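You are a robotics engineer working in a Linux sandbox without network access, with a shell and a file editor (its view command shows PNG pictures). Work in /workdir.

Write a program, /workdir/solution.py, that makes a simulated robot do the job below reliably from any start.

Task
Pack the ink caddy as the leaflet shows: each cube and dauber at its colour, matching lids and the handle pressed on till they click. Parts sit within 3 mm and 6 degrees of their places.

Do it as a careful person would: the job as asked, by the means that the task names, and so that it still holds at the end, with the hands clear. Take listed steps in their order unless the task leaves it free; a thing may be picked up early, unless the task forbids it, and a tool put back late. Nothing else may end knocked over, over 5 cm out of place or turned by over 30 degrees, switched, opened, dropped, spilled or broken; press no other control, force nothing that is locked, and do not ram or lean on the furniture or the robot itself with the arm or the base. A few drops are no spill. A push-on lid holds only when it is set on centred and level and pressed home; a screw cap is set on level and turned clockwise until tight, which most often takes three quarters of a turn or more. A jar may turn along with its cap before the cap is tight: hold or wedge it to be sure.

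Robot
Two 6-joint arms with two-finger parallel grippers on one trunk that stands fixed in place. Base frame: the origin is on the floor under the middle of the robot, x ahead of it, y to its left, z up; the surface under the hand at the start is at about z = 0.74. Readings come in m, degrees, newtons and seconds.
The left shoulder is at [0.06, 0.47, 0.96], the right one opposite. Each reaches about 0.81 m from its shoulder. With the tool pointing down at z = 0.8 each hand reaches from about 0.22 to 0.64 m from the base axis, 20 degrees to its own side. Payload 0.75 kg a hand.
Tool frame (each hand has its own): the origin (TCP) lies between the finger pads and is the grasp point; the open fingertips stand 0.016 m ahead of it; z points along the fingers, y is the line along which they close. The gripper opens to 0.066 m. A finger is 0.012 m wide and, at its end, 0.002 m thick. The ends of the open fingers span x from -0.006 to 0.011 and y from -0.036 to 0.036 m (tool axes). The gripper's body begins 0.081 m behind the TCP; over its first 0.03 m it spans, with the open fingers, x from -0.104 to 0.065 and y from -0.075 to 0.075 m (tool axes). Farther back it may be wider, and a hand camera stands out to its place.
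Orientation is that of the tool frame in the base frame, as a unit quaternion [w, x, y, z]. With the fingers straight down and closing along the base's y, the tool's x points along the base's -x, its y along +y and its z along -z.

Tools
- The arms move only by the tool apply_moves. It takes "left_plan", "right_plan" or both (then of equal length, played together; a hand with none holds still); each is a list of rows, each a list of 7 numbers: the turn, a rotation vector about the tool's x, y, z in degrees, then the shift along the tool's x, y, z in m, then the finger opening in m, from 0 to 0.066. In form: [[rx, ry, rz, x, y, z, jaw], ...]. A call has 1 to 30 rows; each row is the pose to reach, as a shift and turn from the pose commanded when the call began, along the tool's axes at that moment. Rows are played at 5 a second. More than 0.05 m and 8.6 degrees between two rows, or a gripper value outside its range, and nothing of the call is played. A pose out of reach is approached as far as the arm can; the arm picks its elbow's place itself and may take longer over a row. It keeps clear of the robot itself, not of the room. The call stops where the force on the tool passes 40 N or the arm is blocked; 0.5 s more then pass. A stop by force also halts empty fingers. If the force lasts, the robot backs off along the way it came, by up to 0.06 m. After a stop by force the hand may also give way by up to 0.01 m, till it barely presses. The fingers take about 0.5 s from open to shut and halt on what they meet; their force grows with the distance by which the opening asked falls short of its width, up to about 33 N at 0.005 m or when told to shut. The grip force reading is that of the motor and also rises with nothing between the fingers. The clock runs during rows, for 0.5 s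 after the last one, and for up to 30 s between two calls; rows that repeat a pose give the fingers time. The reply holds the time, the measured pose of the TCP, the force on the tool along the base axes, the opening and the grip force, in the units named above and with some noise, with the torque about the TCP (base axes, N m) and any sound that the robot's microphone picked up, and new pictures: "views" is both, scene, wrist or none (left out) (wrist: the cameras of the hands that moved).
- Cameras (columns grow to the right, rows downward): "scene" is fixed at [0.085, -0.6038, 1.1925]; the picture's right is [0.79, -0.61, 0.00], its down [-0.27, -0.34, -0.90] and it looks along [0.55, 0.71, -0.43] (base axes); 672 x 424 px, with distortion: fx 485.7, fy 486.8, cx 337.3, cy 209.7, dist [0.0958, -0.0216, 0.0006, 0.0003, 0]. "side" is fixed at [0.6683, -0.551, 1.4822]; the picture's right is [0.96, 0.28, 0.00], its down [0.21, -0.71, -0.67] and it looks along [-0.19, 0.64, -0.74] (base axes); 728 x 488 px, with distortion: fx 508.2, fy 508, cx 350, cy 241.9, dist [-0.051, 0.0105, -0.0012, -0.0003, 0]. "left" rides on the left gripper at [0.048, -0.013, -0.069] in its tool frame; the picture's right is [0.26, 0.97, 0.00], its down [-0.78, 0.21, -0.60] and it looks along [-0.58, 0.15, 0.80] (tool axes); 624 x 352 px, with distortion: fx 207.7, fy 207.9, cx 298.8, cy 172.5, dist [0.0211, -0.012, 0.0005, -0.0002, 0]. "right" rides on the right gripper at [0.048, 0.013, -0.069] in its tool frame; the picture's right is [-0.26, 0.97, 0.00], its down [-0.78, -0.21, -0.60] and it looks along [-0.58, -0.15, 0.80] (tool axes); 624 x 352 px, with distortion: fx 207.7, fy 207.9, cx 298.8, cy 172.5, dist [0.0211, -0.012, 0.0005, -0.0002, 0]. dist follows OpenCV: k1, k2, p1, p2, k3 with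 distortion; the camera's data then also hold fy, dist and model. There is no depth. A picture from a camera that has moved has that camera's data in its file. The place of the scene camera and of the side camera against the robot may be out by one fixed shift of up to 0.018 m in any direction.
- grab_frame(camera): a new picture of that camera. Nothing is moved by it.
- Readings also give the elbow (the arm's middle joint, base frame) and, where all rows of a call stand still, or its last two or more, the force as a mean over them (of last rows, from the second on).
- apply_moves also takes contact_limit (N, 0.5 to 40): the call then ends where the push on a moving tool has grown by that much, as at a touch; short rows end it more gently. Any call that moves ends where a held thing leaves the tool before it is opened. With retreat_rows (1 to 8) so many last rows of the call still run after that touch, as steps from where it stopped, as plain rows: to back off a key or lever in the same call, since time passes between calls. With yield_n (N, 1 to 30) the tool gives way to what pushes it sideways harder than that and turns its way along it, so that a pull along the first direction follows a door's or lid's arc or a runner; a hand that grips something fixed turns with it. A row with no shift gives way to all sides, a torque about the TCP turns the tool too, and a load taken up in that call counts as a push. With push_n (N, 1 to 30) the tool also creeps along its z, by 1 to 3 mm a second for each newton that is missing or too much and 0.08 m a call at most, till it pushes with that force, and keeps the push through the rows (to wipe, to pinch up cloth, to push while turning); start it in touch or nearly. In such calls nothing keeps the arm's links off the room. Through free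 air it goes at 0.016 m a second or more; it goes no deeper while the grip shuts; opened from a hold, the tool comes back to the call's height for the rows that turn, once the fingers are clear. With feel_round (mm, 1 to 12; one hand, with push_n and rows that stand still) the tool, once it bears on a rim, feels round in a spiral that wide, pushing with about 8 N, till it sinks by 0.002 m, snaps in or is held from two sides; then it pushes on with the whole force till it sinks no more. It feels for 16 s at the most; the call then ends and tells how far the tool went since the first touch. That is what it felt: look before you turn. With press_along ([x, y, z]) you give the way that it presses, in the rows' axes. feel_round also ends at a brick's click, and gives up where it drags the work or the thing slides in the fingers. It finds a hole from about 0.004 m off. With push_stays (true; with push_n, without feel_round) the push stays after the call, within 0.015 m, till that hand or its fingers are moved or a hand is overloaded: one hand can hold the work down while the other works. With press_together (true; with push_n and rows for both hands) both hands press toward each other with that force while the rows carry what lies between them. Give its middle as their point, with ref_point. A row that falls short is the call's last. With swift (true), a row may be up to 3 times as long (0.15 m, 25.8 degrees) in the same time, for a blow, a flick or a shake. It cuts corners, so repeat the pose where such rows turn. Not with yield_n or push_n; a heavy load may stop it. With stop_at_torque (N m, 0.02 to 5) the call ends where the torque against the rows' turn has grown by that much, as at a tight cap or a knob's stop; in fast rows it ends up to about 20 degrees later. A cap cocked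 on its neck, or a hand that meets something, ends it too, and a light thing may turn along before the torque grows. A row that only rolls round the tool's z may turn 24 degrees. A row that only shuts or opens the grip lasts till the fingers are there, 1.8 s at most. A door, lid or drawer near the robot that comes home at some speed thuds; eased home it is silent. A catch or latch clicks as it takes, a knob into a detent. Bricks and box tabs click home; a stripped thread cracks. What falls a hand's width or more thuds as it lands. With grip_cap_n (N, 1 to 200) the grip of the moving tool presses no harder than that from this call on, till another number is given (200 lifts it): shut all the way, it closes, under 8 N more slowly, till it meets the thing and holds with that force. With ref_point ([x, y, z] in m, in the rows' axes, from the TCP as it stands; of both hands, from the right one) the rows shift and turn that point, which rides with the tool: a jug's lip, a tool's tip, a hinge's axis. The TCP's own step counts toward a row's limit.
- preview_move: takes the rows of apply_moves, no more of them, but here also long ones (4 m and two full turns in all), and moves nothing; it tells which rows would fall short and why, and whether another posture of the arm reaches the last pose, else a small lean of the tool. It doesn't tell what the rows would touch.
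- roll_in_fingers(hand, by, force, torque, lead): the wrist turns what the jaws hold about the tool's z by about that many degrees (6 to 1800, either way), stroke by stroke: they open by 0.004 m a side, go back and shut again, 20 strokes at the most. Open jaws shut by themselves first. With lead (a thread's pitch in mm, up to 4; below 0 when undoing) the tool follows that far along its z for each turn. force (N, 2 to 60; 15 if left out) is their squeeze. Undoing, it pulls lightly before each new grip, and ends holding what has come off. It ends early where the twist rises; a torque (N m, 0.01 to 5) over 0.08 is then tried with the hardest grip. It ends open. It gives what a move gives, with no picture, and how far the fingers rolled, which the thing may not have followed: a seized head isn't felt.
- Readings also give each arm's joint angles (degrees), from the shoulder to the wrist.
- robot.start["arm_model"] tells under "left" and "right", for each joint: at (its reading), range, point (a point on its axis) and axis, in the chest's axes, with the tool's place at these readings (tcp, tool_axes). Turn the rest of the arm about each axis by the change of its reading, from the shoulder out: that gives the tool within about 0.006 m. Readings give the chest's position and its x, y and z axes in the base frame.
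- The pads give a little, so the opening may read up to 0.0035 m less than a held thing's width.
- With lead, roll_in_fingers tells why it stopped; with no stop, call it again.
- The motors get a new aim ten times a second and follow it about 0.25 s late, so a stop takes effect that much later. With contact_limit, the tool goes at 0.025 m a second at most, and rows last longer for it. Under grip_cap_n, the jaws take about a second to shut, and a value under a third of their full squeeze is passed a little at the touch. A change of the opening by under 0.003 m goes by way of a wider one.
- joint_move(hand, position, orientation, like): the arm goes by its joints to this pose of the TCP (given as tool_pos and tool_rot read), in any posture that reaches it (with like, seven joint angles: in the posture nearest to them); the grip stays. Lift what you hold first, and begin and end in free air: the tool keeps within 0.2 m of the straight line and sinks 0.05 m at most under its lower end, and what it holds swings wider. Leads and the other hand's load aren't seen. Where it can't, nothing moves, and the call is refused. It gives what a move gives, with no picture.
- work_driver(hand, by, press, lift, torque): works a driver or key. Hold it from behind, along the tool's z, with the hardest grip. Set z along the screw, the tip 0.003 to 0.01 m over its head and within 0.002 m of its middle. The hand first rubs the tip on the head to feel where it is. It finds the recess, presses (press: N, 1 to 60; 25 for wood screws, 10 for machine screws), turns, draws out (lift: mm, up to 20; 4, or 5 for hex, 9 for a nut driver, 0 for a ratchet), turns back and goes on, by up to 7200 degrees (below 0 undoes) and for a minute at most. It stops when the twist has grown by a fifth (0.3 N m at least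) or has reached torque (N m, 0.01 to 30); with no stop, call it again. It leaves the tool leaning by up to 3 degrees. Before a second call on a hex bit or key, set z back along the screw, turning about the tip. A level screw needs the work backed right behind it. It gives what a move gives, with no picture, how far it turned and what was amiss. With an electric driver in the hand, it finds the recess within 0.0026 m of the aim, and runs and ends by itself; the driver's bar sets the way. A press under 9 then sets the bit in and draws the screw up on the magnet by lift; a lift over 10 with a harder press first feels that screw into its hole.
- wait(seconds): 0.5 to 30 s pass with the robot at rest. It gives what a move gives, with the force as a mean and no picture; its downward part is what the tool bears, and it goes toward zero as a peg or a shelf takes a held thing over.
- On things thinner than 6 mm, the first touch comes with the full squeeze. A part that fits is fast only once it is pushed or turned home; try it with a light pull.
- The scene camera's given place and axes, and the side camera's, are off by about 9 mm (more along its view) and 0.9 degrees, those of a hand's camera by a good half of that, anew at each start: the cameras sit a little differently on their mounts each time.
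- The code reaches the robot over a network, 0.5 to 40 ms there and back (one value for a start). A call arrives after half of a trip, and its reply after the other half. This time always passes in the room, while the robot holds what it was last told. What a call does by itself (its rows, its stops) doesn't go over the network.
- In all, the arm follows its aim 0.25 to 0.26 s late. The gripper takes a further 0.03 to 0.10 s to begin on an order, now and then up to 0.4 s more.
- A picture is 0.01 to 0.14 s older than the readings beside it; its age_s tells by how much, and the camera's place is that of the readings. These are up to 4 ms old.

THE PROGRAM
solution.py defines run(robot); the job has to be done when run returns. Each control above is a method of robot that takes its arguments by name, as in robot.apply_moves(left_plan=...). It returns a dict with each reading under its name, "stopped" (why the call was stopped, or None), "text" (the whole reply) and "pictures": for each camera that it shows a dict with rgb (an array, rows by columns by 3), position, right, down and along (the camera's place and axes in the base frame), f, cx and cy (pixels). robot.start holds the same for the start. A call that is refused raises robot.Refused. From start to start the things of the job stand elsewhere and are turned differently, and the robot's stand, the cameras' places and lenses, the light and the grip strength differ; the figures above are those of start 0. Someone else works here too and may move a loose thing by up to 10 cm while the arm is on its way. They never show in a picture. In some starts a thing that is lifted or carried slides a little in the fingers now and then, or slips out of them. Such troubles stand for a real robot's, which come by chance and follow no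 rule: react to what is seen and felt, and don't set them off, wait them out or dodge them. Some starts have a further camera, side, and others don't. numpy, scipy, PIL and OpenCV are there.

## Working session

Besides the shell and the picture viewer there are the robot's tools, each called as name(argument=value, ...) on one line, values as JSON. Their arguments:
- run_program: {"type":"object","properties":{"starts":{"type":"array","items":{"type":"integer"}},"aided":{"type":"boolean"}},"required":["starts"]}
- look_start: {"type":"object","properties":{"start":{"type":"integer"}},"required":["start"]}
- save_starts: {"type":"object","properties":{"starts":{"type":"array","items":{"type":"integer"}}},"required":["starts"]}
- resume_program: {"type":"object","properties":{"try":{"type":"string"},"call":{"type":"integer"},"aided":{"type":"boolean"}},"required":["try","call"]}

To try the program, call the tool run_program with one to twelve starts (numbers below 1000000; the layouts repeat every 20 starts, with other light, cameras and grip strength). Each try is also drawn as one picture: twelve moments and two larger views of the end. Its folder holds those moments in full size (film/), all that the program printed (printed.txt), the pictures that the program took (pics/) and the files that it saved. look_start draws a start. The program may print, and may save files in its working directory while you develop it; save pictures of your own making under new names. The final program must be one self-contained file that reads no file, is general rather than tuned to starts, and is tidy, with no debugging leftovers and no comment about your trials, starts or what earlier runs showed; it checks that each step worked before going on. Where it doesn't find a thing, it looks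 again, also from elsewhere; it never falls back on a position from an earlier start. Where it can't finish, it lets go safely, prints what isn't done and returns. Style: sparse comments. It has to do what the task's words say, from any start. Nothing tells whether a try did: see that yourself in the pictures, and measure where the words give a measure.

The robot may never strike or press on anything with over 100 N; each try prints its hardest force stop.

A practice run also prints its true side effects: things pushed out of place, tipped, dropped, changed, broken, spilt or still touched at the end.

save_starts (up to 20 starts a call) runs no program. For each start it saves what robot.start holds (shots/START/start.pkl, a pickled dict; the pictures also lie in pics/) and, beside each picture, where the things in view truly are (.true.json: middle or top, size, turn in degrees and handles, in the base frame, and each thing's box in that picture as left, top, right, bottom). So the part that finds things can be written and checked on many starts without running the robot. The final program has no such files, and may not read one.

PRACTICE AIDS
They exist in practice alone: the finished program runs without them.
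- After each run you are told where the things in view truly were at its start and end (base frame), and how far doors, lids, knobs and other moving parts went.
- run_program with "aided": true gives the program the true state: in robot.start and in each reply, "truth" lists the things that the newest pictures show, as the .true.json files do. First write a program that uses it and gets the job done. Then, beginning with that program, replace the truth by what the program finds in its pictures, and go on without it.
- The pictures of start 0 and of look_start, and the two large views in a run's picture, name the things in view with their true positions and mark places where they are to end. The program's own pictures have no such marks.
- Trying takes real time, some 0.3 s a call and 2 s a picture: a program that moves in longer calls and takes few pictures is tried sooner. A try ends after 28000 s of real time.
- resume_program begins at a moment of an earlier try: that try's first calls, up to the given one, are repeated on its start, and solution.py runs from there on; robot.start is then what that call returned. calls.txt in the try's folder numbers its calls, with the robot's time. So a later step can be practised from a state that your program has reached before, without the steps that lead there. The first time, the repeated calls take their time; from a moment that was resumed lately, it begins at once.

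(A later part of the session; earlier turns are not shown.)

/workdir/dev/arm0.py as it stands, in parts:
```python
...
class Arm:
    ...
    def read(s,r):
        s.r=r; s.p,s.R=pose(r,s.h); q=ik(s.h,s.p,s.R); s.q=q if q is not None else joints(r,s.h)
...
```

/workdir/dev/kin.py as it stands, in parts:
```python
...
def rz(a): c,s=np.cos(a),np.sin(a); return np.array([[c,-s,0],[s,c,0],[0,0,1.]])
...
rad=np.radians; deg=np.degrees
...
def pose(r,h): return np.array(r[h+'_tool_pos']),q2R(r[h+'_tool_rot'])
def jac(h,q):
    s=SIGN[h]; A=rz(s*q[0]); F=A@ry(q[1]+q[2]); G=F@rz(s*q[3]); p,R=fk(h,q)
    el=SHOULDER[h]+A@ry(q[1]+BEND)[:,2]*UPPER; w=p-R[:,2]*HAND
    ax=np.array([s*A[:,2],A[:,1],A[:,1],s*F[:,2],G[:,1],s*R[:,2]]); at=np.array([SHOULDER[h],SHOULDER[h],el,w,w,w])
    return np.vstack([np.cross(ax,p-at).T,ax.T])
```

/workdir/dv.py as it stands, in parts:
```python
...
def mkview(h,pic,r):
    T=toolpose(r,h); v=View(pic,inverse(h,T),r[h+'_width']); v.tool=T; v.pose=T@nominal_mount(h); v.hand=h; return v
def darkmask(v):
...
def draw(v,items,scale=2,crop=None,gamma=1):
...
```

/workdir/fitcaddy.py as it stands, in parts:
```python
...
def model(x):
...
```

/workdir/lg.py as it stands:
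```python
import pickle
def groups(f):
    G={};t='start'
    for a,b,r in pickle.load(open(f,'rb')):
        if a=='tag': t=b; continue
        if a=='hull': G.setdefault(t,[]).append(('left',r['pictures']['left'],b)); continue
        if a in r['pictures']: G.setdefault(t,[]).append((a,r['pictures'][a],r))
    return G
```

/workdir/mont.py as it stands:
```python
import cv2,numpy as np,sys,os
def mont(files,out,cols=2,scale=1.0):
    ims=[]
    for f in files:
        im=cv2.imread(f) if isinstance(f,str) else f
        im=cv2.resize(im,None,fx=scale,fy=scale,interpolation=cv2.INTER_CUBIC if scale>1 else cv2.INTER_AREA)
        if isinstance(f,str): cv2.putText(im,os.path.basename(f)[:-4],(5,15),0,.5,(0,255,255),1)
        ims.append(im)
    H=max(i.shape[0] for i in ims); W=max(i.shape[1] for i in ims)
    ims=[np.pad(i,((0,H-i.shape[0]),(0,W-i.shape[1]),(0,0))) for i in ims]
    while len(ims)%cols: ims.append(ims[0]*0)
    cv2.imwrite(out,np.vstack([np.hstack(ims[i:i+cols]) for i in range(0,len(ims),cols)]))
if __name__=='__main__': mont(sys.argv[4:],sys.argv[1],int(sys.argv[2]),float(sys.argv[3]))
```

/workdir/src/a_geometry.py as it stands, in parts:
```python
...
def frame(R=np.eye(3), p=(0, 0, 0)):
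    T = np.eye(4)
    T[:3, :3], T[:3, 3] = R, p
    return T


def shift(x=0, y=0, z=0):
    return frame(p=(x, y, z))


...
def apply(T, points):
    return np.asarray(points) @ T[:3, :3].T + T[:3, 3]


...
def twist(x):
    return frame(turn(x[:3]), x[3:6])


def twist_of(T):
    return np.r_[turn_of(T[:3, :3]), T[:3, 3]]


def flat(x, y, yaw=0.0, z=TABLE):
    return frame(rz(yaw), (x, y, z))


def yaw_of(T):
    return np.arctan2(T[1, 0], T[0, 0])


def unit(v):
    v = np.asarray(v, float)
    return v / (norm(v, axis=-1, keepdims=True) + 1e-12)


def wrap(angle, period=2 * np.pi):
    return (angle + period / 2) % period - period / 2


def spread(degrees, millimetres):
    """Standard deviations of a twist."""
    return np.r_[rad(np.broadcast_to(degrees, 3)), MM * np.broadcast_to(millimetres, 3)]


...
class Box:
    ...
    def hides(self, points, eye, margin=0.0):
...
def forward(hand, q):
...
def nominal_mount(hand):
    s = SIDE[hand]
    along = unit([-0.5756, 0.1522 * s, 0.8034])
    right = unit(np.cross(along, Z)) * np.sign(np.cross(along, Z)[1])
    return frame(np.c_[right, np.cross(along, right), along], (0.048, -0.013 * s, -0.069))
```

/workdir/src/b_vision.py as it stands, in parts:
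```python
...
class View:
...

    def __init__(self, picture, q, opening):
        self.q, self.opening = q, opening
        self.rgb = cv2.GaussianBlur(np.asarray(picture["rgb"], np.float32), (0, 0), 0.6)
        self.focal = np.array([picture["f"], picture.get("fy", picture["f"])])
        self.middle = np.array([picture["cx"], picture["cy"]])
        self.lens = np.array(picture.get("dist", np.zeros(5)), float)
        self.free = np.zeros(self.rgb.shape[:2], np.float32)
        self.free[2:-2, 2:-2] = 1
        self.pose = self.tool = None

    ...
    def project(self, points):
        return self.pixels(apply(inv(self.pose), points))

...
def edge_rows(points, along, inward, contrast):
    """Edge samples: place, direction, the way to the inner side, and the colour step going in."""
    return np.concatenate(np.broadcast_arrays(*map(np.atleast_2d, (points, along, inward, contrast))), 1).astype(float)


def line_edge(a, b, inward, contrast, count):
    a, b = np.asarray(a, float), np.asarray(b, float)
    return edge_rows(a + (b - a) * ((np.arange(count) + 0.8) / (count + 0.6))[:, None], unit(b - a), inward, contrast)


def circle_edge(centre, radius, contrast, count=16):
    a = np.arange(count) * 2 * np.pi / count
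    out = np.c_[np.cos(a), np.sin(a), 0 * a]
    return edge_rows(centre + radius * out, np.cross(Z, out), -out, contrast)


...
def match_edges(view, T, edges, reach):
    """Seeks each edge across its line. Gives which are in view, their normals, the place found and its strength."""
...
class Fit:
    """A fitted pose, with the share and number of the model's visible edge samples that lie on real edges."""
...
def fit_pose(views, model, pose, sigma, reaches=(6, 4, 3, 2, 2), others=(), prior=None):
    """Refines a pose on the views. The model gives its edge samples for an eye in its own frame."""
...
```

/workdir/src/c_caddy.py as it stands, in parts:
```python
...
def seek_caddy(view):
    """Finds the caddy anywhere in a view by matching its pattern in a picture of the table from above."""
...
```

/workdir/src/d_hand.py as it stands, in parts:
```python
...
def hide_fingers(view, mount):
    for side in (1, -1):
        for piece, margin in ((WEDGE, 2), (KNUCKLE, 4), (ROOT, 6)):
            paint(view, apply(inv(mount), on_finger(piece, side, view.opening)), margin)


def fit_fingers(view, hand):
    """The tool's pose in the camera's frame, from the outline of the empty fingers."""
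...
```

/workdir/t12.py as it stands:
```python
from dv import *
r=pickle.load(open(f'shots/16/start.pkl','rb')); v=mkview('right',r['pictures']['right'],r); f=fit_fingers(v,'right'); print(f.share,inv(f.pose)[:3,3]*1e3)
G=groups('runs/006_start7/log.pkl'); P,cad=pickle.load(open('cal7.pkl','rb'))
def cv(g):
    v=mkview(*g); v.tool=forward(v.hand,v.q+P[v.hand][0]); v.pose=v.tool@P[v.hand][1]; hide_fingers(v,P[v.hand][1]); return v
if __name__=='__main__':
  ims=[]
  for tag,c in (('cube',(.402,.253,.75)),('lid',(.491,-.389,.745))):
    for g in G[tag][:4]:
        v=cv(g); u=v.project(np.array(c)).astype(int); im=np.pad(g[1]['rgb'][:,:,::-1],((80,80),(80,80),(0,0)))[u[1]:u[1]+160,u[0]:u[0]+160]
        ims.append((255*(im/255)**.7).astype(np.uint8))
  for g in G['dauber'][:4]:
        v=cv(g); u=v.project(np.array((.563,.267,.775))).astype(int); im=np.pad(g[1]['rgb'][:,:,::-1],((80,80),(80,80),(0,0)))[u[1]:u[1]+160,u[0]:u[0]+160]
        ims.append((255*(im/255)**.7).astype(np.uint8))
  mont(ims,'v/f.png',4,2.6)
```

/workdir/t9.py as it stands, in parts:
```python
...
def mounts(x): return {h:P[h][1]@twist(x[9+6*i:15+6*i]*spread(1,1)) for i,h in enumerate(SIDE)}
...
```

View /workdir/v/f.png

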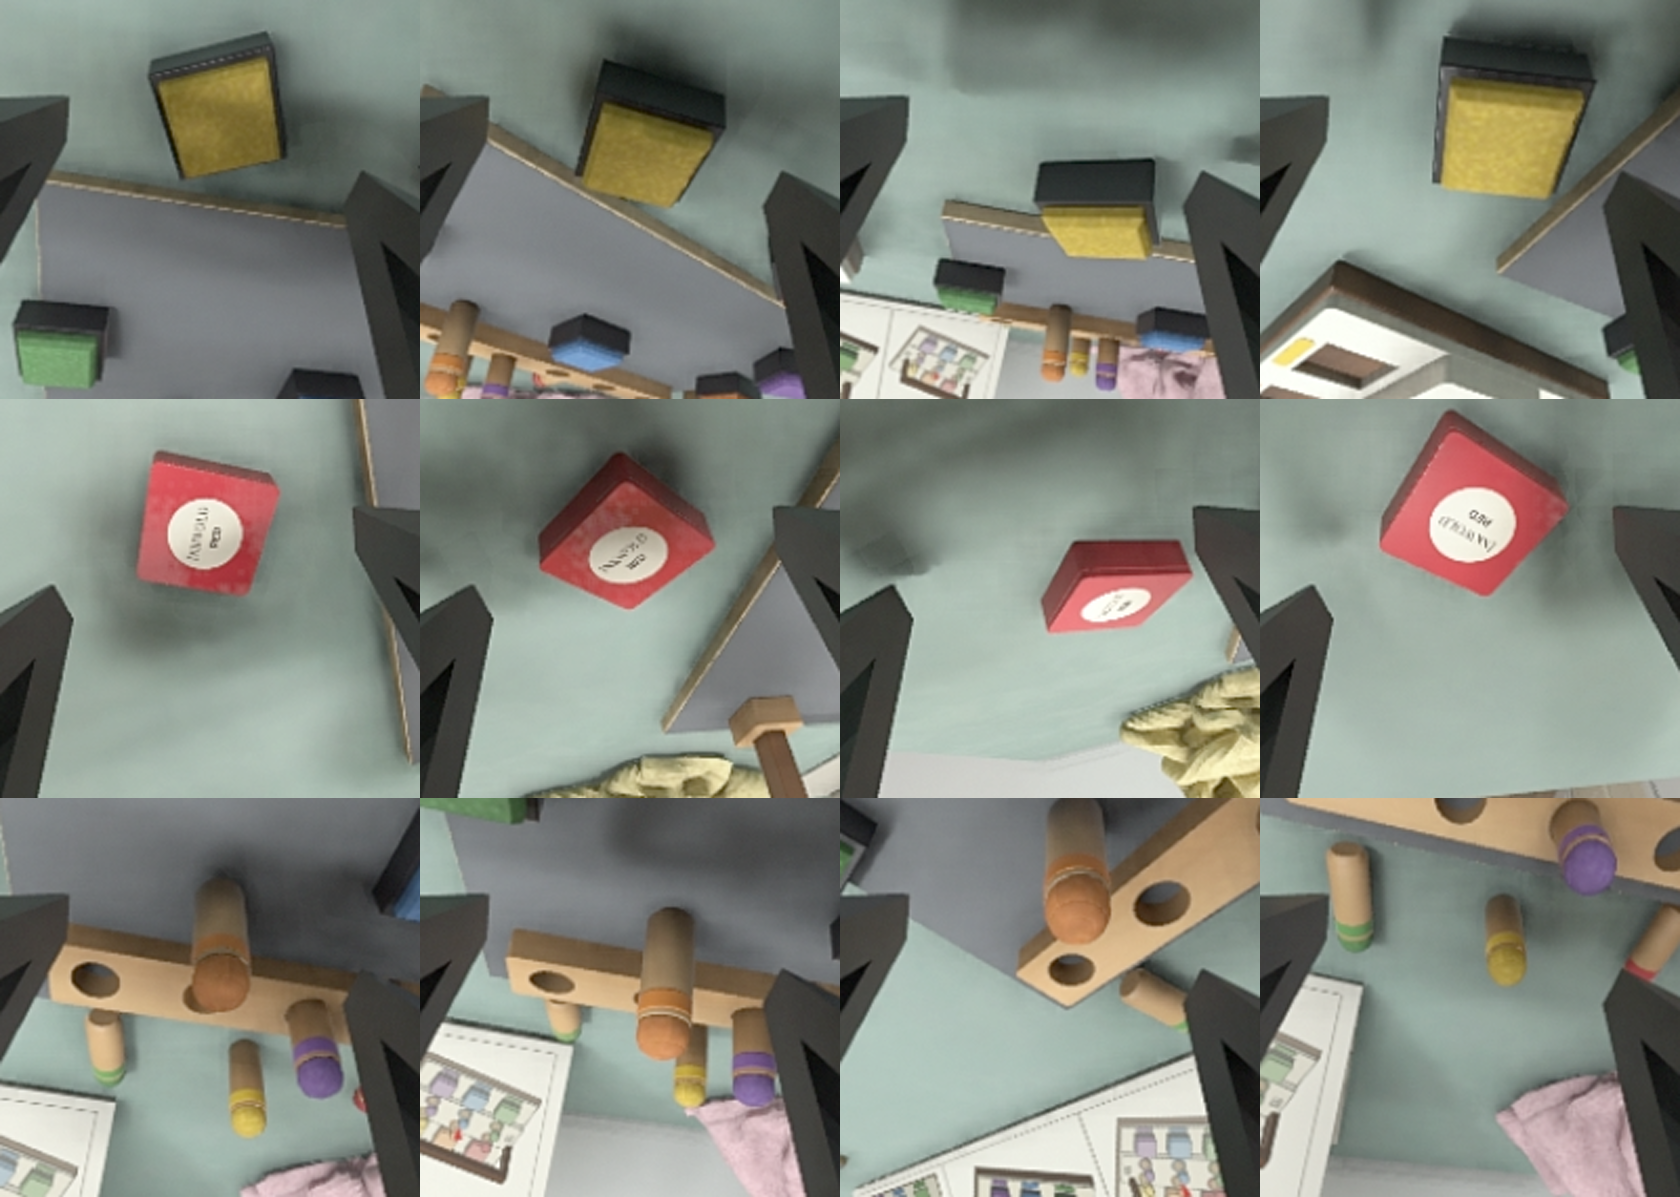

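```bash
cd /workdir
cat > t14.py <<'E'
from t12 import *
def chroma(c): c=np.asarray(c,float); return unit(c-c.mean())
def prism_edges(eye,half,bottom,top,contrast,count=7,corner=.0012):
    rows=[]; centre=np.array([0,0,(bottom+top)/2]); up,down=eye[2]>top,eye[2]<bottom
    faces=[X,Y,-X,-Y]; front=[eye@n>half for n in faces]
    for k,n in enumerate(faces):
        t=faces[(k+1)%4]
        for z,cap in((top,up),(bottom,down)):
            if cap!=front[k]:
                m=n*half+z*Z; rows.append(line_edge(m-t*(half-corner),m+t*(half-corner),unit(centre-m),contrast,count))
        if front[k]!=front[(k+1)%4]:
            c=(n+t)*(half-corner); ray=unit((eye-c)*[1,1,0]); o=np.cross(Z,ray); o*=np.sign(o@c); c=c+o*corner
            rows.append(line_edge(c+bottom*Z,c+top*Z,-o,contrast,3))
    return np.vstack(rows)
def shapefit(views,model,p,pose,sd,reaches=(6,4,3,2,2,2)):
    x=np.r_[p,np.zeros(6*len(views)+6)]; n=len(p)
    def T(x,i): return pose@twist(x[n:n+6]*spread(1,1))@twist(x[n+6+6*i:n+12+6*i]*spread(1,1))
    for reach in reaches:
        data=[]
        for i,v in enumerate(views):
            eye=apply(inv(T(x,i)),v.pose[:3,3]); e,keep=model(x[:n],eye); seen,nn,found,st=match_edges(v,inv(v.pose)@T(x,i),e,reach); data.append((eye,(st>3)&keep,nn,found))
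        def res(x):
            r=[]
            for i,(v,(eye,ok,nn,found)) in enumerate(zip(views,data)):
                e=model(x[:n],eye)[0]
                if len(e)!=len(ok): r.append(np.full(ok.sum(),3.)); continue
                at=v.project(apply(T(x,i),e[:,:3])); r.append(((found-at)*nn).sum(1)[ok]/.3)
            return np.r_[np.concatenate(r),(x[:n]-p)/sd,x[n:n+6]/[.4,.4,30,20,20,3],x[n+6:]/np.tile([.1,.1,.1,.5,.5,.5],len(views))]
        s=least_squares(res,x,loss='cauchy',f_scale=reach/1.5); x=s.x
    print(x[:n],'pose',T(x,0)[:3,3]*1e3,x[n:n+3],'med',np.median(abs(s.fun))*.3,'sd',np.sqrt(np.diag(np.linalg.inv(s.jac.T@s.jac)))[:n])
    ims=[]
    for i,v in enumerate(views):
        u=v.project(T(x,i)[:3,3]+[0,0,.015]); ims.append(draw(v,[(lambda eye:(lambda e,k:e[k])(*model(x[:n],eye)),T(x,i))],4,(u[1]-52,u[1]+52,u[0]-52,u[0]+52),.7))
    return ims
def cube(p,eye):
    half,h,a,b,top=p*MM
    e1=prism_edges(eye,half,0,h,DARK); e2=prism_edges(eye,a,b,top,chroma([190,170,40]))
    return np.vstack([e1,e2]),np.r_[~Box(shift(0,0,(b+top)/2),[a,a,(top-b)/2]).hides(e1[:,:3],eye,.0015),np.ones(len(e2),bool)]
def lid(p,eye):
    half,h,r,corner=p*MM
    e=np.vstack([prism_edges(eye,half,0,h,chroma([190,40,60]),corner=corner),circle_edge(h*Z,r,-chroma([190,40,60]))]); return e,np.ones(len(e),bool)
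if __name__=='__main__':
  ims=shapefit([cv(g) for g in G['cube']],cube,np.array([16.5,13,14,14,20.]),flat(.403,.253,rad(115)),np.array([1,3,3,3,1.]))
  ims+=shapefit([cv(g) for g in G['lid']],lid,np.array([16.5,11,10,1.5]),flat(.491,-.389,rad(145)),np.array([1,1,3,1.]))
  mont(ims,'v/f.png',4,1)
E
python3 t14.py
```

```text
0.8994357629803793 [ 41.42   7.61 -66.94]
[15.5  22.7  13.59 13.77 19.33] pose [404.16 255.16 738.91] [-0.56  0.17 -0.11] med 0.2005335169698531 sd [0.13 0.31 0.13 0.2  0.32]
[16.55  0.43 10.09  2.25] pose [ 497.83 -388.47  749.7 ] [ 0.18  0.08 -0.05] med 0.08503499715128136 sd [0.11 0.17 0.07 0.21]
```

View /workdir/v/f.png

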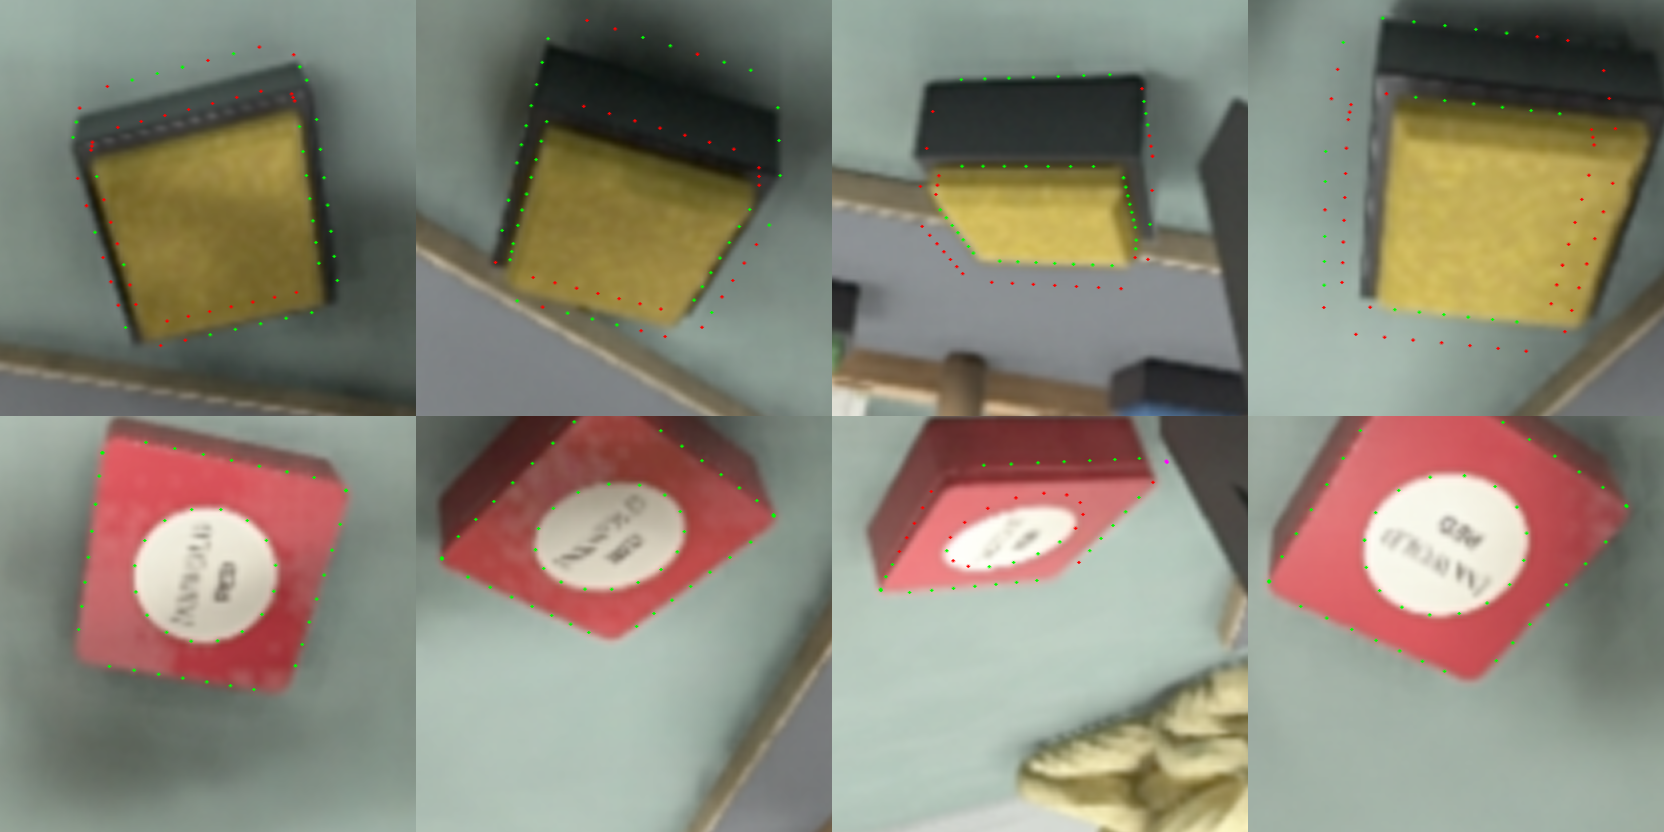

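```bash
cd /workdir && cat > src/e_calibration.py <<'E'
# ---------------------------------------------------------------- calibration

def whitening(fit, floor):
    covariance = np.linalg.inv(fit.information + np.diag(spread(10, 50) ** -2.0)) + np.diag(floor ** 2)
    return np.linalg.cholesky(np.linalg.inv(covariance)).T


class Calibration:
    """Joint offsets and camera mounts of both arms, from sightings of the fingers and of the caddy."""

    def __init__(self):
        self.offsets = {hand: np.zeros(6) for hand in SIDE}
        self.mounts = {hand: nominal_mount(hand) for hand in SIDE}
        self.fingers, self.sightings, self.places = {}, [], []

    def tool(self, hand, q):
        return forward(hand, q + self.offsets[hand])

    def place(self, view):
        view.tool = self.tool(view.hand, view.q)
        view.pose = view.tool @ self.mounts[view.hand]

    def add_fingers(self, hand, fit):
        self.fingers[hand] = fit.pose, whitening(fit, spread(0.15, 0.2))
        self.mounts[hand] = inv(fit.pose)

    def add_place(self, pose):
        """Begins a series of sightings of the caddy at a new place."""
        self.places.append(np.array([pose[0, 3], pose[1, 3], yaw_of(pose)]))

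    def add_sighting(self, view, fit):
        self.sightings.append((view.hand, view.q, inv(view.pose) @ fit.pose, whitening(fit, spread(0.12, 0.4)), len(self.places) - 1))
        return self.solve()

    def solve(self):
        """Fits all sightings and gives the caddy's latest pose."""
        def take(x):
            for hand, (offsets, change) in zip(SIDE, x[:24].reshape(2, 2, 6)):
                self.offsets[hand] = offsets
                self.mounts[hand] = twist(change) @ inv(self.fingers[hand][0])
            self.places = list(x[24:].reshape(-1, 3))

        def errors(x):
            take(x)
            rows = [weight @ twist_of(inv(self.tool(hand, q) @ self.mounts[hand] @ seen) @ flat(*self.places[place]))
                    for hand, q, seen, weight, place in self.sightings]
            for hand, (offsets, change) in zip(SIDE, x[:24].reshape(2, 2, 6)):
                rows += [offsets / rad([1.5, 0.8, 0.8, 3, 2, 3]), self.fingers[hand][1] @ change]
            return np.concatenate(rows)

        start = np.concatenate([np.r_[self.offsets[hand], np.zeros(6)] for hand in SIDE] + self.places)
        take(least_squares(errors, start, loss="soft_l1", f_scale=2, x_scale=0.01, ftol=1e-4).x)
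        return flat(*self.places[-1])


E
sed -i 's/    def __init__(self, picture, q, opening):/    def __init__(self, picture, hand, q, opening):/; s/        self.q, self.opening = q, opening/        self.hand, self.q, self.opening = hand, q, opening/' src/b_vision.py
sed -i 's/v=View(pic,inverse(h,T)/v=View(pic,h,inverse(h,T)/' dv.py
cat >> dv.py <<'E'
def calibrate(fingers,groups_,verbose=True):
    C=Calibration()
    for g in fingers: C.add_fingers(g[0],fit_fingers(mkview(*g),g[0]))
    for grp in groups_:
      cad=None
      for g in grp:
        v=mkview(*g); C.place(v); hide_fingers(v,C.mounts[v.hand]); t=time.time()
        f=Fit(None) if cad is None else fit_pose([v],caddy_edges,cad,spread(3,10),(10,8,6,4,3,2,2))
        if f.share<.7:
            f=seek_caddy(v)
            if cad is not None and abs(wrap(yaw_of(f.pose)-yaw_of(cad)))>1.5: f=fit_pose([v],caddy_edges,f.pose@frame(rz(np.pi)),spread(4,15),(2,2))
        if f.share<.7 or f.count<50: print('skip',f.share); continue
        if cad is None: C.add_place(f.pose)
        else:
            if verbose: print(v.hand,'pred err',twist_of(inv(cad)@f.pose)*[57,57,57,1e3,1e3,1e3],round(f.share,2),round(f.count),end=' ')
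        cad=C.add_sighting(v,f)
        if verbose: print(cad[:2,3]*1e3,deg(C.offsets[v.hand]),round(time.time()-t,2))
    return C,cad
E
cat > t12.py <<'E'
from dv import *
G=groups('runs/006_start7/log.pkl')
import os
if not os.path.exists('C7.pkl'): pickle.dump(calibrate([G['fingers'+h][0] for h in SIDE],[G['caddyleft']+G['caddyright']]),open('C7.pkl','wb'))
C,cad=pickle.load(open('C7.pkl','rb'))
def cv(g):
    v=mkview(*g); C.place(v); hide_fingers(v,C.mounts[v.hand]); return v
E
python3 t12.py; python3 - <<'E'
import re
s=open('/workdir/t14.py').read()
s=s.replace("    def T(x,i): return pose@twist(x[n:n+6]*spread(1,1))@twist(x[n+6+6*i:n+12+6*i]*spread(1,1))\n","""    def T(x,i): return pose@twist(x[n:n+6]*spread(1,1))@twist(x[n+6+6*i:n+12+6*i]*spread(1,1))
    for i,v in enumerate(views):
        f=max([fit_pose([v],lambda eye:(lambda e,k:e[k])(*model(p,eye)),pose@shift(a*.004,b*.004),spread([.5,.5,5],[8,8,1.5]),(6,4,3,2)) for a in range(-2,3) for b in range(-2,3)],key=lambda f:f.count)
        x[n+6+6*i:n+12+6*i]=twist_of(inv(pose)@f.pose)/spread(1,1); print(x[n+6+6*i:n+12+6*i],f.share)
""").replace("reaches=(6,4,3,2,2,2)","reaches=(3,3,2,2,2)")
open('/workdir/t14.py','w').write(s)
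E
python3 t14.py
```

```text
[464.4   67.82] [-0.    0.32  0.07 -4.23 -1.51  0.12] 0.86
left pred err [-0.05  0.03 -0.13  0.44  1.19 -0.8 ] 0.92 233 [462.19  70.79] [-0.    0.2   0.15 -4.11 -1.36  1.7 ] 0.23
left pred err [ 0.07  0.53 -0.07 -0.74  1.2   0.  ] 0.9 169 [462.38  69.84] [-0.    0.28  0.04 -4.13 -1.19  0.88] 0.37
left pred err [ 0.31  0.16 -0.06 -0.13  0.46 -0.73] 0.94 157 [463.02  69.16] [ 0.    0.34 -0.06 -4.17 -1.31  0.83] 0.37
left pred err [ 0.03  0.33 -0.01 -0.52 -0.23  0.25] 0.98 138 [463.15  68.87] [ 0.    0.35 -0.07 -4.19 -1.28  0.65] 0.43
left pred err [ 0.1   0.18  0.03 -0.52  0.06  0.5 ] 0.93 245 [463.1   69.17] [ 0.    0.31  0.01 -4.22 -1.32  0.69] 0.39
left pred err [ 0.12  0.01 -0.05 -0.23 -0.27 -0.03] 0.93 127 [463.17  69.27] [ 0.    0.28  0.07 -4.25 -1.35  0.71] 0.46
left pred err [ 0.17  0.19  0.03  0.39 -0.18 -0.  ] 0.85 252 [463.19  69.11] [-0.    0.29  0.05 -4.22 -1.34  0.63] 0.56
right pred err [ -2.24   2.31   4.19 -13.8   10.75  -0.41] 0.93 185 [454.55  60.58] [-0.96  0.13 -0.14  3.1  -1.31  3.91] 2.57
right pred err [ 0.04 -0.01 -0.05  0.01 -0.04 -0.53] 0.93 145 [454.42  60.47] [-0.95  0.06 -0.05  3.08 -1.33  3.92] 0.66
right pred err [ 0.31 -0.09  0.22  0.54  1.87 -0.34] 0.86 197 [455.71  61.16] [-1.22  0.24 -0.44  3.39 -1.23  3.19] 0.8
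right pred err [-0.2  -0.32 -0.14  0.29 -1.66  0.92] 0.9 226 [455.15  60.52] [-1.12  0.17 -0.34  3.22 -1.06  3.5 ] 0.87
right pred err [-0.08 -0.07 -0.    0.53 -0.79  0.72] 0.91 196 [455.4   60.36] [-1.18  0.15 -0.27  3.26 -1.09  3.32] 0.86
right pred err [ 0.17 -0.09 -0.06 -0.43 -0.24  0.26] 0.87 251 [455.52  60.39] [-1.2   0.17 -0.3   3.26 -1.08  3.26] 0.94
skip 0.9783042348567741
right pred err [ 0.12  0.08  0.01 -0.63 -0.09  0.68] 0.9 121 [455.59  60.33] [-1.22  0.17 -0.3   3.28 -1.09  3.19] 0.91
[-0.1  -0.02 -0.02  1.23 -5.22 -0.84] 0.7229058871502355
[ 0.01 -0.11 -0.12  0.56 -4.23 -1.1 ] 0.6013478324550994
[ 0.06 -0.08  0.31 -1.05 -8.98 -2.59] 0.7186541003508838
[ 0.08 -0.01 -0.81  1.84 -4.64 -1.69] 0.6297102237306175
[16.56 14.32 14.06 13.04 17.03] pose [407.41 256.16 739.78] [-0.36 -0.02 -0.4 ] med 0.1770699782965807 sd [0.09 1.03 0.08 0.17 0.18]
[ 0.01  0.05 -0.28 -4.57 -3.81 -0.64] 0.9469057854991293
[ 0.02  0.07  0.08 -4.37 -5.03 -0.86] 0.8186957174671234
[-0.06  0.17 -0.77 -6.33 -6.96 -0.26] 0.9622905058736485
[ 0.06  0.04 -1.04 -3.85 -5.26 -0.78] 0.8910955987479874
[16.35 10.46  9.93  2.39] pose [ 496.45 -388.34  740.96] [ 0.15  0.32 -0.54] med 0.10850376567194017 sd [0.12 0.13 0.07 0.21]
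```

View /workdir/v/f.png

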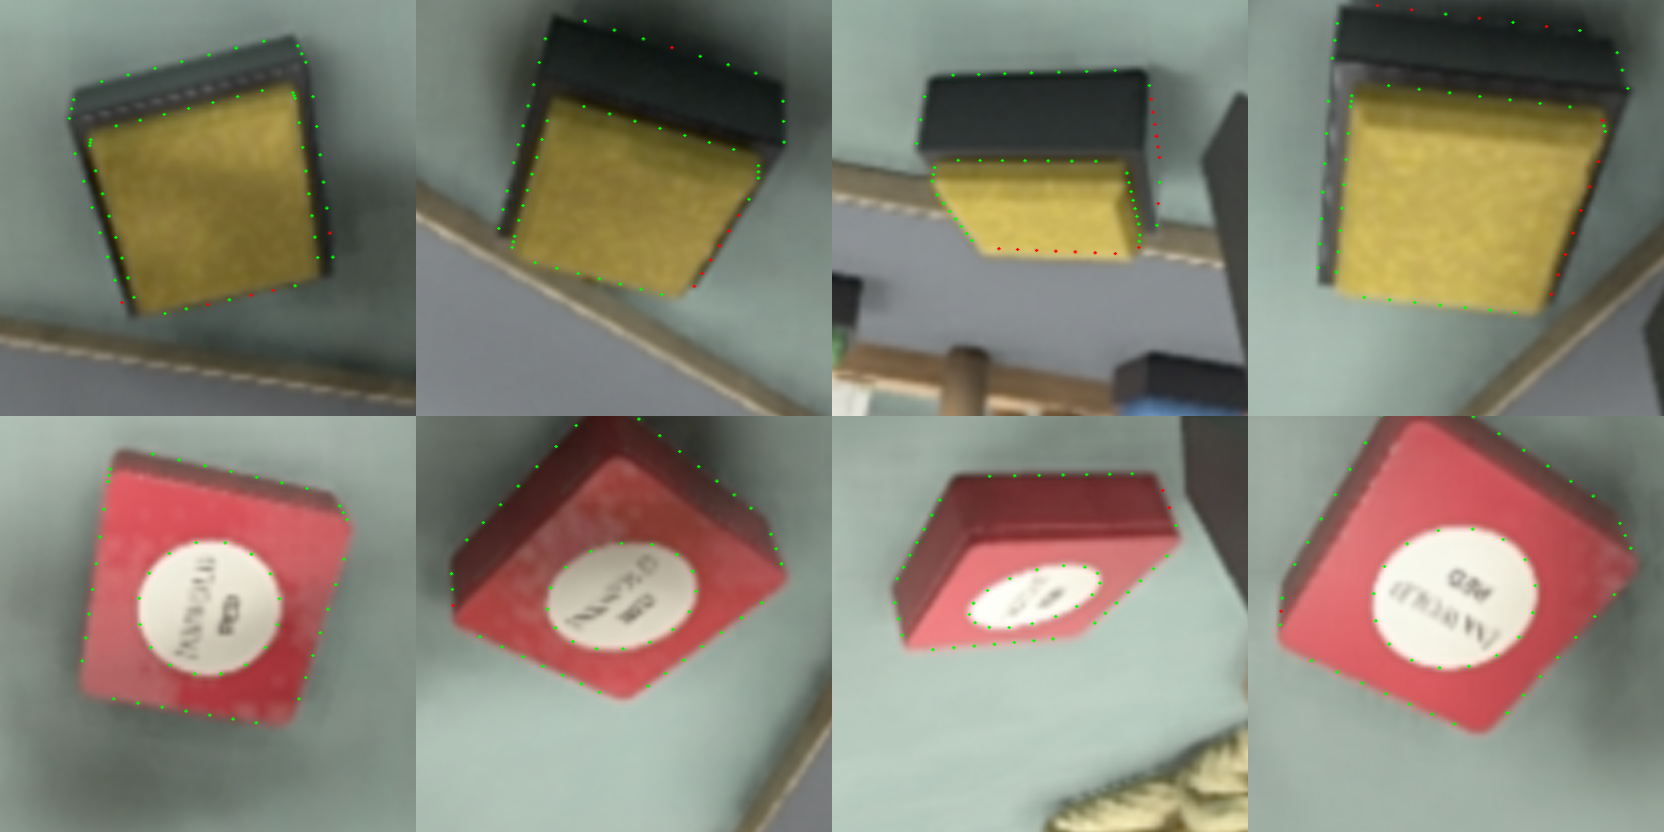

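```bash
cd /workdir && sed -i 's/np.tile(\[.1,.1,.1,.5,.5,.5\],len(views))/np.tile([.3,.3,.3,1.5,1.5,1.5],len(views))/; s/spread(\[.5,.5,5\],\[8,8,1.5\])/spread([.5,.5,5],[8,8,3])/; s/np.array(\[16.5,13,14,14,20.\]),flat(.403,.253,rad(115)),np.array(\[1,3,3,3,1.\])/np.array([16.5,13,14,13.5,19]),flat(.407,.256,rad(115)),np.array([.1,3,3,3,2.])/' t14.py && cat > t15.py <<'E'
from t14 import *
ims=shapefit([cv(g) for g in G['cube']],cube,np.array([16.5,13,14,13.5,19]),flat(.407,.256,rad(115)),np.array([.1,3,3,3,2.]))
for g in G['cube']:
    v=cv(g); u=v.project(np.array([.407,.256,.752])).astype(int); im=g[1]['rgb'][u[1]-52:u[1]+52,u[0]-52:u[0]+52,::-1]
    ims.append(cv2.resize((255*(im/255)**.5).astype(np.uint8),None,fx=4,fy=4,interpolation=cv2.INTER_LANCZOS4))
mont(ims,'v/f.png',4,1)
E
python3 t15.py; python3 - <<'E'
import json
d=json.load(open('/workdir/shots/7/pics/'+sorted(f for f in __import__('os').listdir('/workdir/shots/7/pics') if 'true' in f)[0]))
print(str(d)[:1800])
E
```

```text
[-0.1  -0.04 -0.43  0.16 -0.37 -0.66] 0.7623343966763753
[-0.01 -0.09 -0.25 -0.34 -2.5  -2.57] 0.7560636620666306
[ 0.04 -0.04  0.66 -1.88 -0.99 -0.61] 0.7398338323721104
[ 0.09 -0.02 -0.35 -1.61  0.24 -3.21] 0.7535083719677049
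[16.51 13.16 13.99 13.64 15.95] pose [406.98 255.97 741.16] [-0.17  0.08 -0.26] med 0.15092991050252763 sd [0.09 0.98 0.09 0.2  0.22]
{'time_s': 0.0, 'things': [{'name': 'weighted ink caddy', 'centre': [0.531, 0.058, 0.756], 'size': [0.2, 0.164, 0.032], 'yaw': 85.0, 'tilt': 0, 'foot_top_z': [0.74, 0.772], 'box': [114, 56, 238, 163]}, {'name': 'red ink cube', 'centre': [0.405, 0.346, 0.75], 'size': [0.033, 0.033, 0.02], 'yaw': 150.0, 'tilt': 0, 'foot_top_z': [0.74, 0.76], 'box': [324, 78, 349, 105]}, {'name': 'red dauber', 'centre': [0.65, 0.374, 0.748], 'size': [0.016, 0.016, 0.048], 'yaw': -90.0, 'tilt': 90, 'foot_top_z': [0.737, 0.759], 'box': [308, 178, 318, 192]}, {'name': 'orange ink cube', 'centre': [0.533, 0.45, 0.759], 'size': [0.033, 0.033, 0.02], 'yaw': 82.0, 'tilt': 0, 'foot_top_z': [0.749, 0.769], 'box': [348, 148, 367, 165]}, {'name': 'orange dauber', 'centre': [0.563, 0.267, 0.773], 'size': [0.016, 0.016, 0.048], 'yaw': 122.0, 'tilt': 0, 'foot_top_z': [0.749, 0.797], 'box': [275, 148, 283, 165]}, {'name': 'yellow ink cube', 'centre': [0.402, 0.253, 0.75], 'size': [0.033, 0.033, 0.02], 'yaw': 115.0, 'tilt': 0, 'foot_top_z': [0.74, 0.76], 'box': [278, 65, 300, 89]}, {'name': 'yellow dauber', 'centre': [0.647, 0.3, 0.764], 'size': [0.016, 0.016, 0.048], 'yaw': 159.0, 'tilt': 0, 'foot_top_z': [0.74, 0.788], 'box': [282, 176, 288, 191]}, {'name': 'green ink cube', 'centre': [0.506, 0.211, 0.759], 'size': [0.033, 0.033, 0.02], 'yaw': 1.0, 'tilt': 0, 'foot_top_z': [0.749, 0.769], 'box': [249, 115, 267, 135]}, {'name': 'green dauber', 'centre': [0.655, 0.234, 0.748], 'size': [0.016, 0.016, 0.048], 'yaw': 96.0, 'tilt': 90, 'foot_top_z': [0.738, 0.759], 'box': [256, 168, 263, 185]}, {'name': 'blue ink cube', 'centre': [0.534, 0.33, 0.759], 'size': [0.033, 0.033, 0.02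], 'yaw': -90.0, 'tilt': 0, 'foot_top_z': [0.749, 0.769], 'box': [300, 139, 319, 157]}, {'name': 'blue dauber', 'centre': [0.599, 0.4
```

View /workdir/v/f.png

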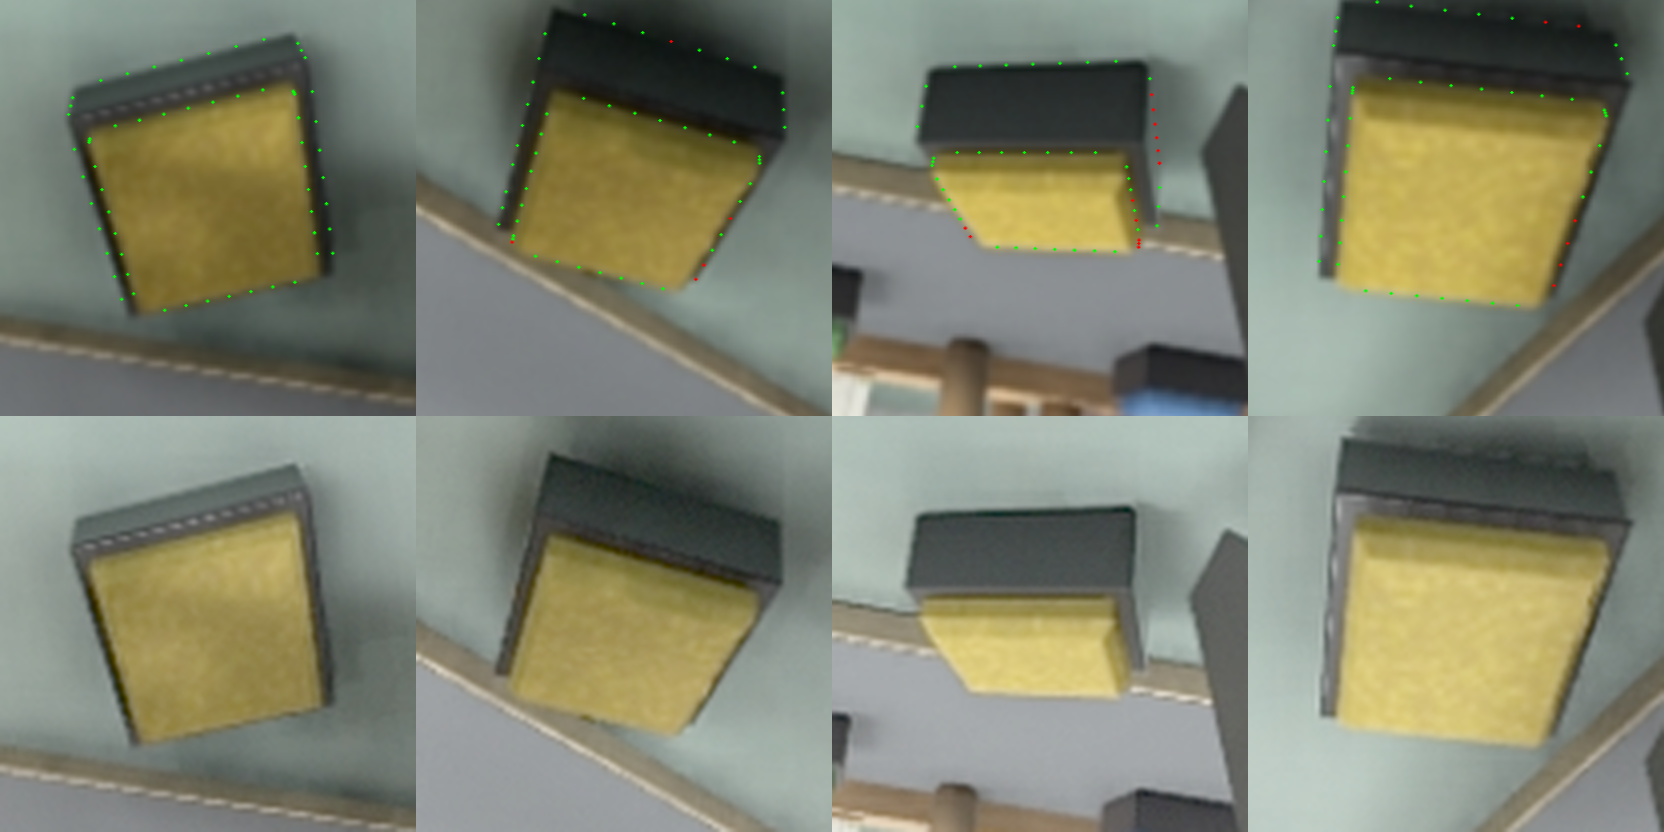

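```bash
cd /workdir && cat > t15.py <<'E'
from t14 import *
FACES=np.array([X,Y,-X,-Y])
def stack_edges(eye,levels,contrast,corner=0.0,count=7):
    levels=np.asarray(levels)*MM; half,z=levels.T; rows=[]
    front=np.vstack([np.full(4,eye[2]<z[0])]+[(FACES@eye-half[i])*(z[i+1]-z[i])+(eye[2]-z[i])*(half[i]-half[i+1])>0 for i in range(len(z)-1)]+[np.full(4,eye[2]>z[-1])])
    centre=z.mean()*Z
    for k,n in enumerate(FACES):
        t=FACES[(k+1)%4]
        for i in range(len(z)):
            if front[i,k]!=front[i+1,k]:
                m=n*half[i]+z[i]*Z; r=half[i]-corner
                rows.append(line_edge(m-t*r,m+t*r,unit(centre-m),contrast,count))
            if i and front[i,k]!=front[i,(k+1)%4]:
                a,b=[(n+t)*(half[j]-corner)+z[j]*Z for j in (i-1,i)]
                o=unit(np.cross(Z,eye-a)); o*=np.sign(o@a)
                rows.append(line_edge(a+o*corner,b+o*corner,-o,contrast,int(1+(z[i]-z[i-1])/.0045)))
    return np.vstack(rows)
def cube(p,eye):
    half,h,a,b,c,top,corner=p
    e1=stack_edges(eye,[(half,0),(half,h)],DARK,corner*MM); e2=stack_edges(eye,[(a,h),(a,b),(c,top)],chroma([190,170,40]))
    return np.vstack([e1,e2]),np.r_[~Box(shift(0,0,(h+b)/2*MM),np.array([a,a,(b-h)/2])*MM).hides(e1[:,:3],eye,.0015),np.ones(len(e2),bool)]
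def turned_edges(eye,profile,contrast,step=4):
    rows=[]; d=np.hypot(*eye[:2]); a0=np.arctan2(eye[1],eye[0])
    for (r0,z0),(r1,z1) in zip(profile[:-1],profile[1:]):
        n=int(np.hypot(r1-r0,z1-z0)/step)+1; tr,tz=unit([r1-r0,z1-z0])
        for f in (np.arange(n)+.5)/n:
            r,z=(r0+f*(r1-r0))*MM,(z0+f*(z1-z0))*MM
            c=(r+(eye[2]-z)*tr/tz)/d
            for s in(1,-1):
                a=a0+s*np.arccos(np.clip(c,-1,1)); o=np.array([np.cos(a),np.sin(a),0]); N=o*tz-Z*tr; P=o*r+z*Z
                rows.append(np.r_[P,unit(np.cross(N,eye-P)),-N,contrast,abs(c)<1])
    return np.array(rows)
WOOD=chroma([200,160,115])
def dauber(p,eye,col):
    r,z1,z2,z3,R,zc,top=p
    body=turned_edges(eye,[(r,1),(r,z1-2)],WOOD)
    rows=[body]
    for z,c in((0,WOOD),(z1,unit(col-WOOD*.6)),(z2,-unit(col-WOOD*.6)),(z3,unit(col-WOOD*.6))):
        a=np.arctan2(eye[1],eye[0])+rad([-50,-25,0,25,50]); o=np.c_[np.cos(a),np.sin(a),0*a]
        rows.append(np.c_[edge_rows(o*r*MM+z*MM*Z,np.cross(Z,o),Z,c),np.ones(5)])
    # dome: ellipsoid
    S=np.array([R,R,top-zc])*MM; e=(eye-zc*MM*Z)/S; L=norm(e); u=e/L; b1=unit(np.cross(u,Z)); b2=np.cross(b1,u); a=rad(np.arange(0,181,18))
    n=u/L+np.sqrt(1-1/L**2)*(np.cos(a)[:,None]*b1+np.sin(a)[:,None]*b2); P=n*S+zc*MM*Z; N=unit(n/S)
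    rows.append(np.c_[edge_rows(P,unit(np.cross(N,eye-P)),-N,col),np.ones(len(a))])
    e=np.vstack(rows); return e[:,:12],e[:,12]>0
if __name__=='__main__':
  ims=shapefit([cv(g) for g in G['cube']],cube,np.array([16.5,13,14,16,11,20,.8]),flat(.407,.256,rad(115)),np.array([.1,3,3,3,3,.3,1]))
  o=chroma([210,110,50]); pu=chroma([120,70,170])
  ims+=shapefit([cv(g) for g in G['dauber'][:3]],lambda p,e:dauber(p,e,o),np.array([8,31,36,38,8,40,48]),flat(.568,.270,0,.749),np.array([1,3,3,3,1,3,.3]))
  mont(ims,'v/f.png',4,1)
E
sed -i 's/u=v.project(T(x,i)\[:3,3\]+\[0,0,.015\])/u=v.project(T(x,i)[:3,3]+[0,0,.02])/' t14.py; python3 t15.py
```

```text
[-0.03 -0.03 -0.29  0.06 -0.18  0.41] 0.9492433057985721
[ 0.   -0.08 -0.48 -0.44 -0.18  0.56] 0.8392683312330751
[ 0.08  0.   -0.04 -1.67  0.34  0.35] 0.7794800912188483
[ 0.04  0.1  -0.72  0.1   0.22  0.57] 0.8454171155660273
[16.5  13.18 14.11 16.22 12.09 19.46  0.16] pose [407.34 256.21 739.65] [ 0.32 -0.01 -0.4 ] med 0.11348367731670238 sd [0.09 0.17 0.09 0.25 0.24 0.27 0.24]
[ 0.04  0.    0.   -0.87  0.65 -0.2 ] 0.2523139871927757
[ 0.05 -0.03  0.    3.06  0.74 -2.08] 0.4256247623336824
[-0.11  0.09 -0.   -0.11  0.87 -1.66] 0.41210384817991924
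[ 8. 31. 36. 38.  8. 40. 48.] pose [567.13 270.65 748.8 ] [0. 0. 0.] med 0.23130636183307768 sd [0.11 1.36 0.37 3.   0.37 1.53 0.29]
```

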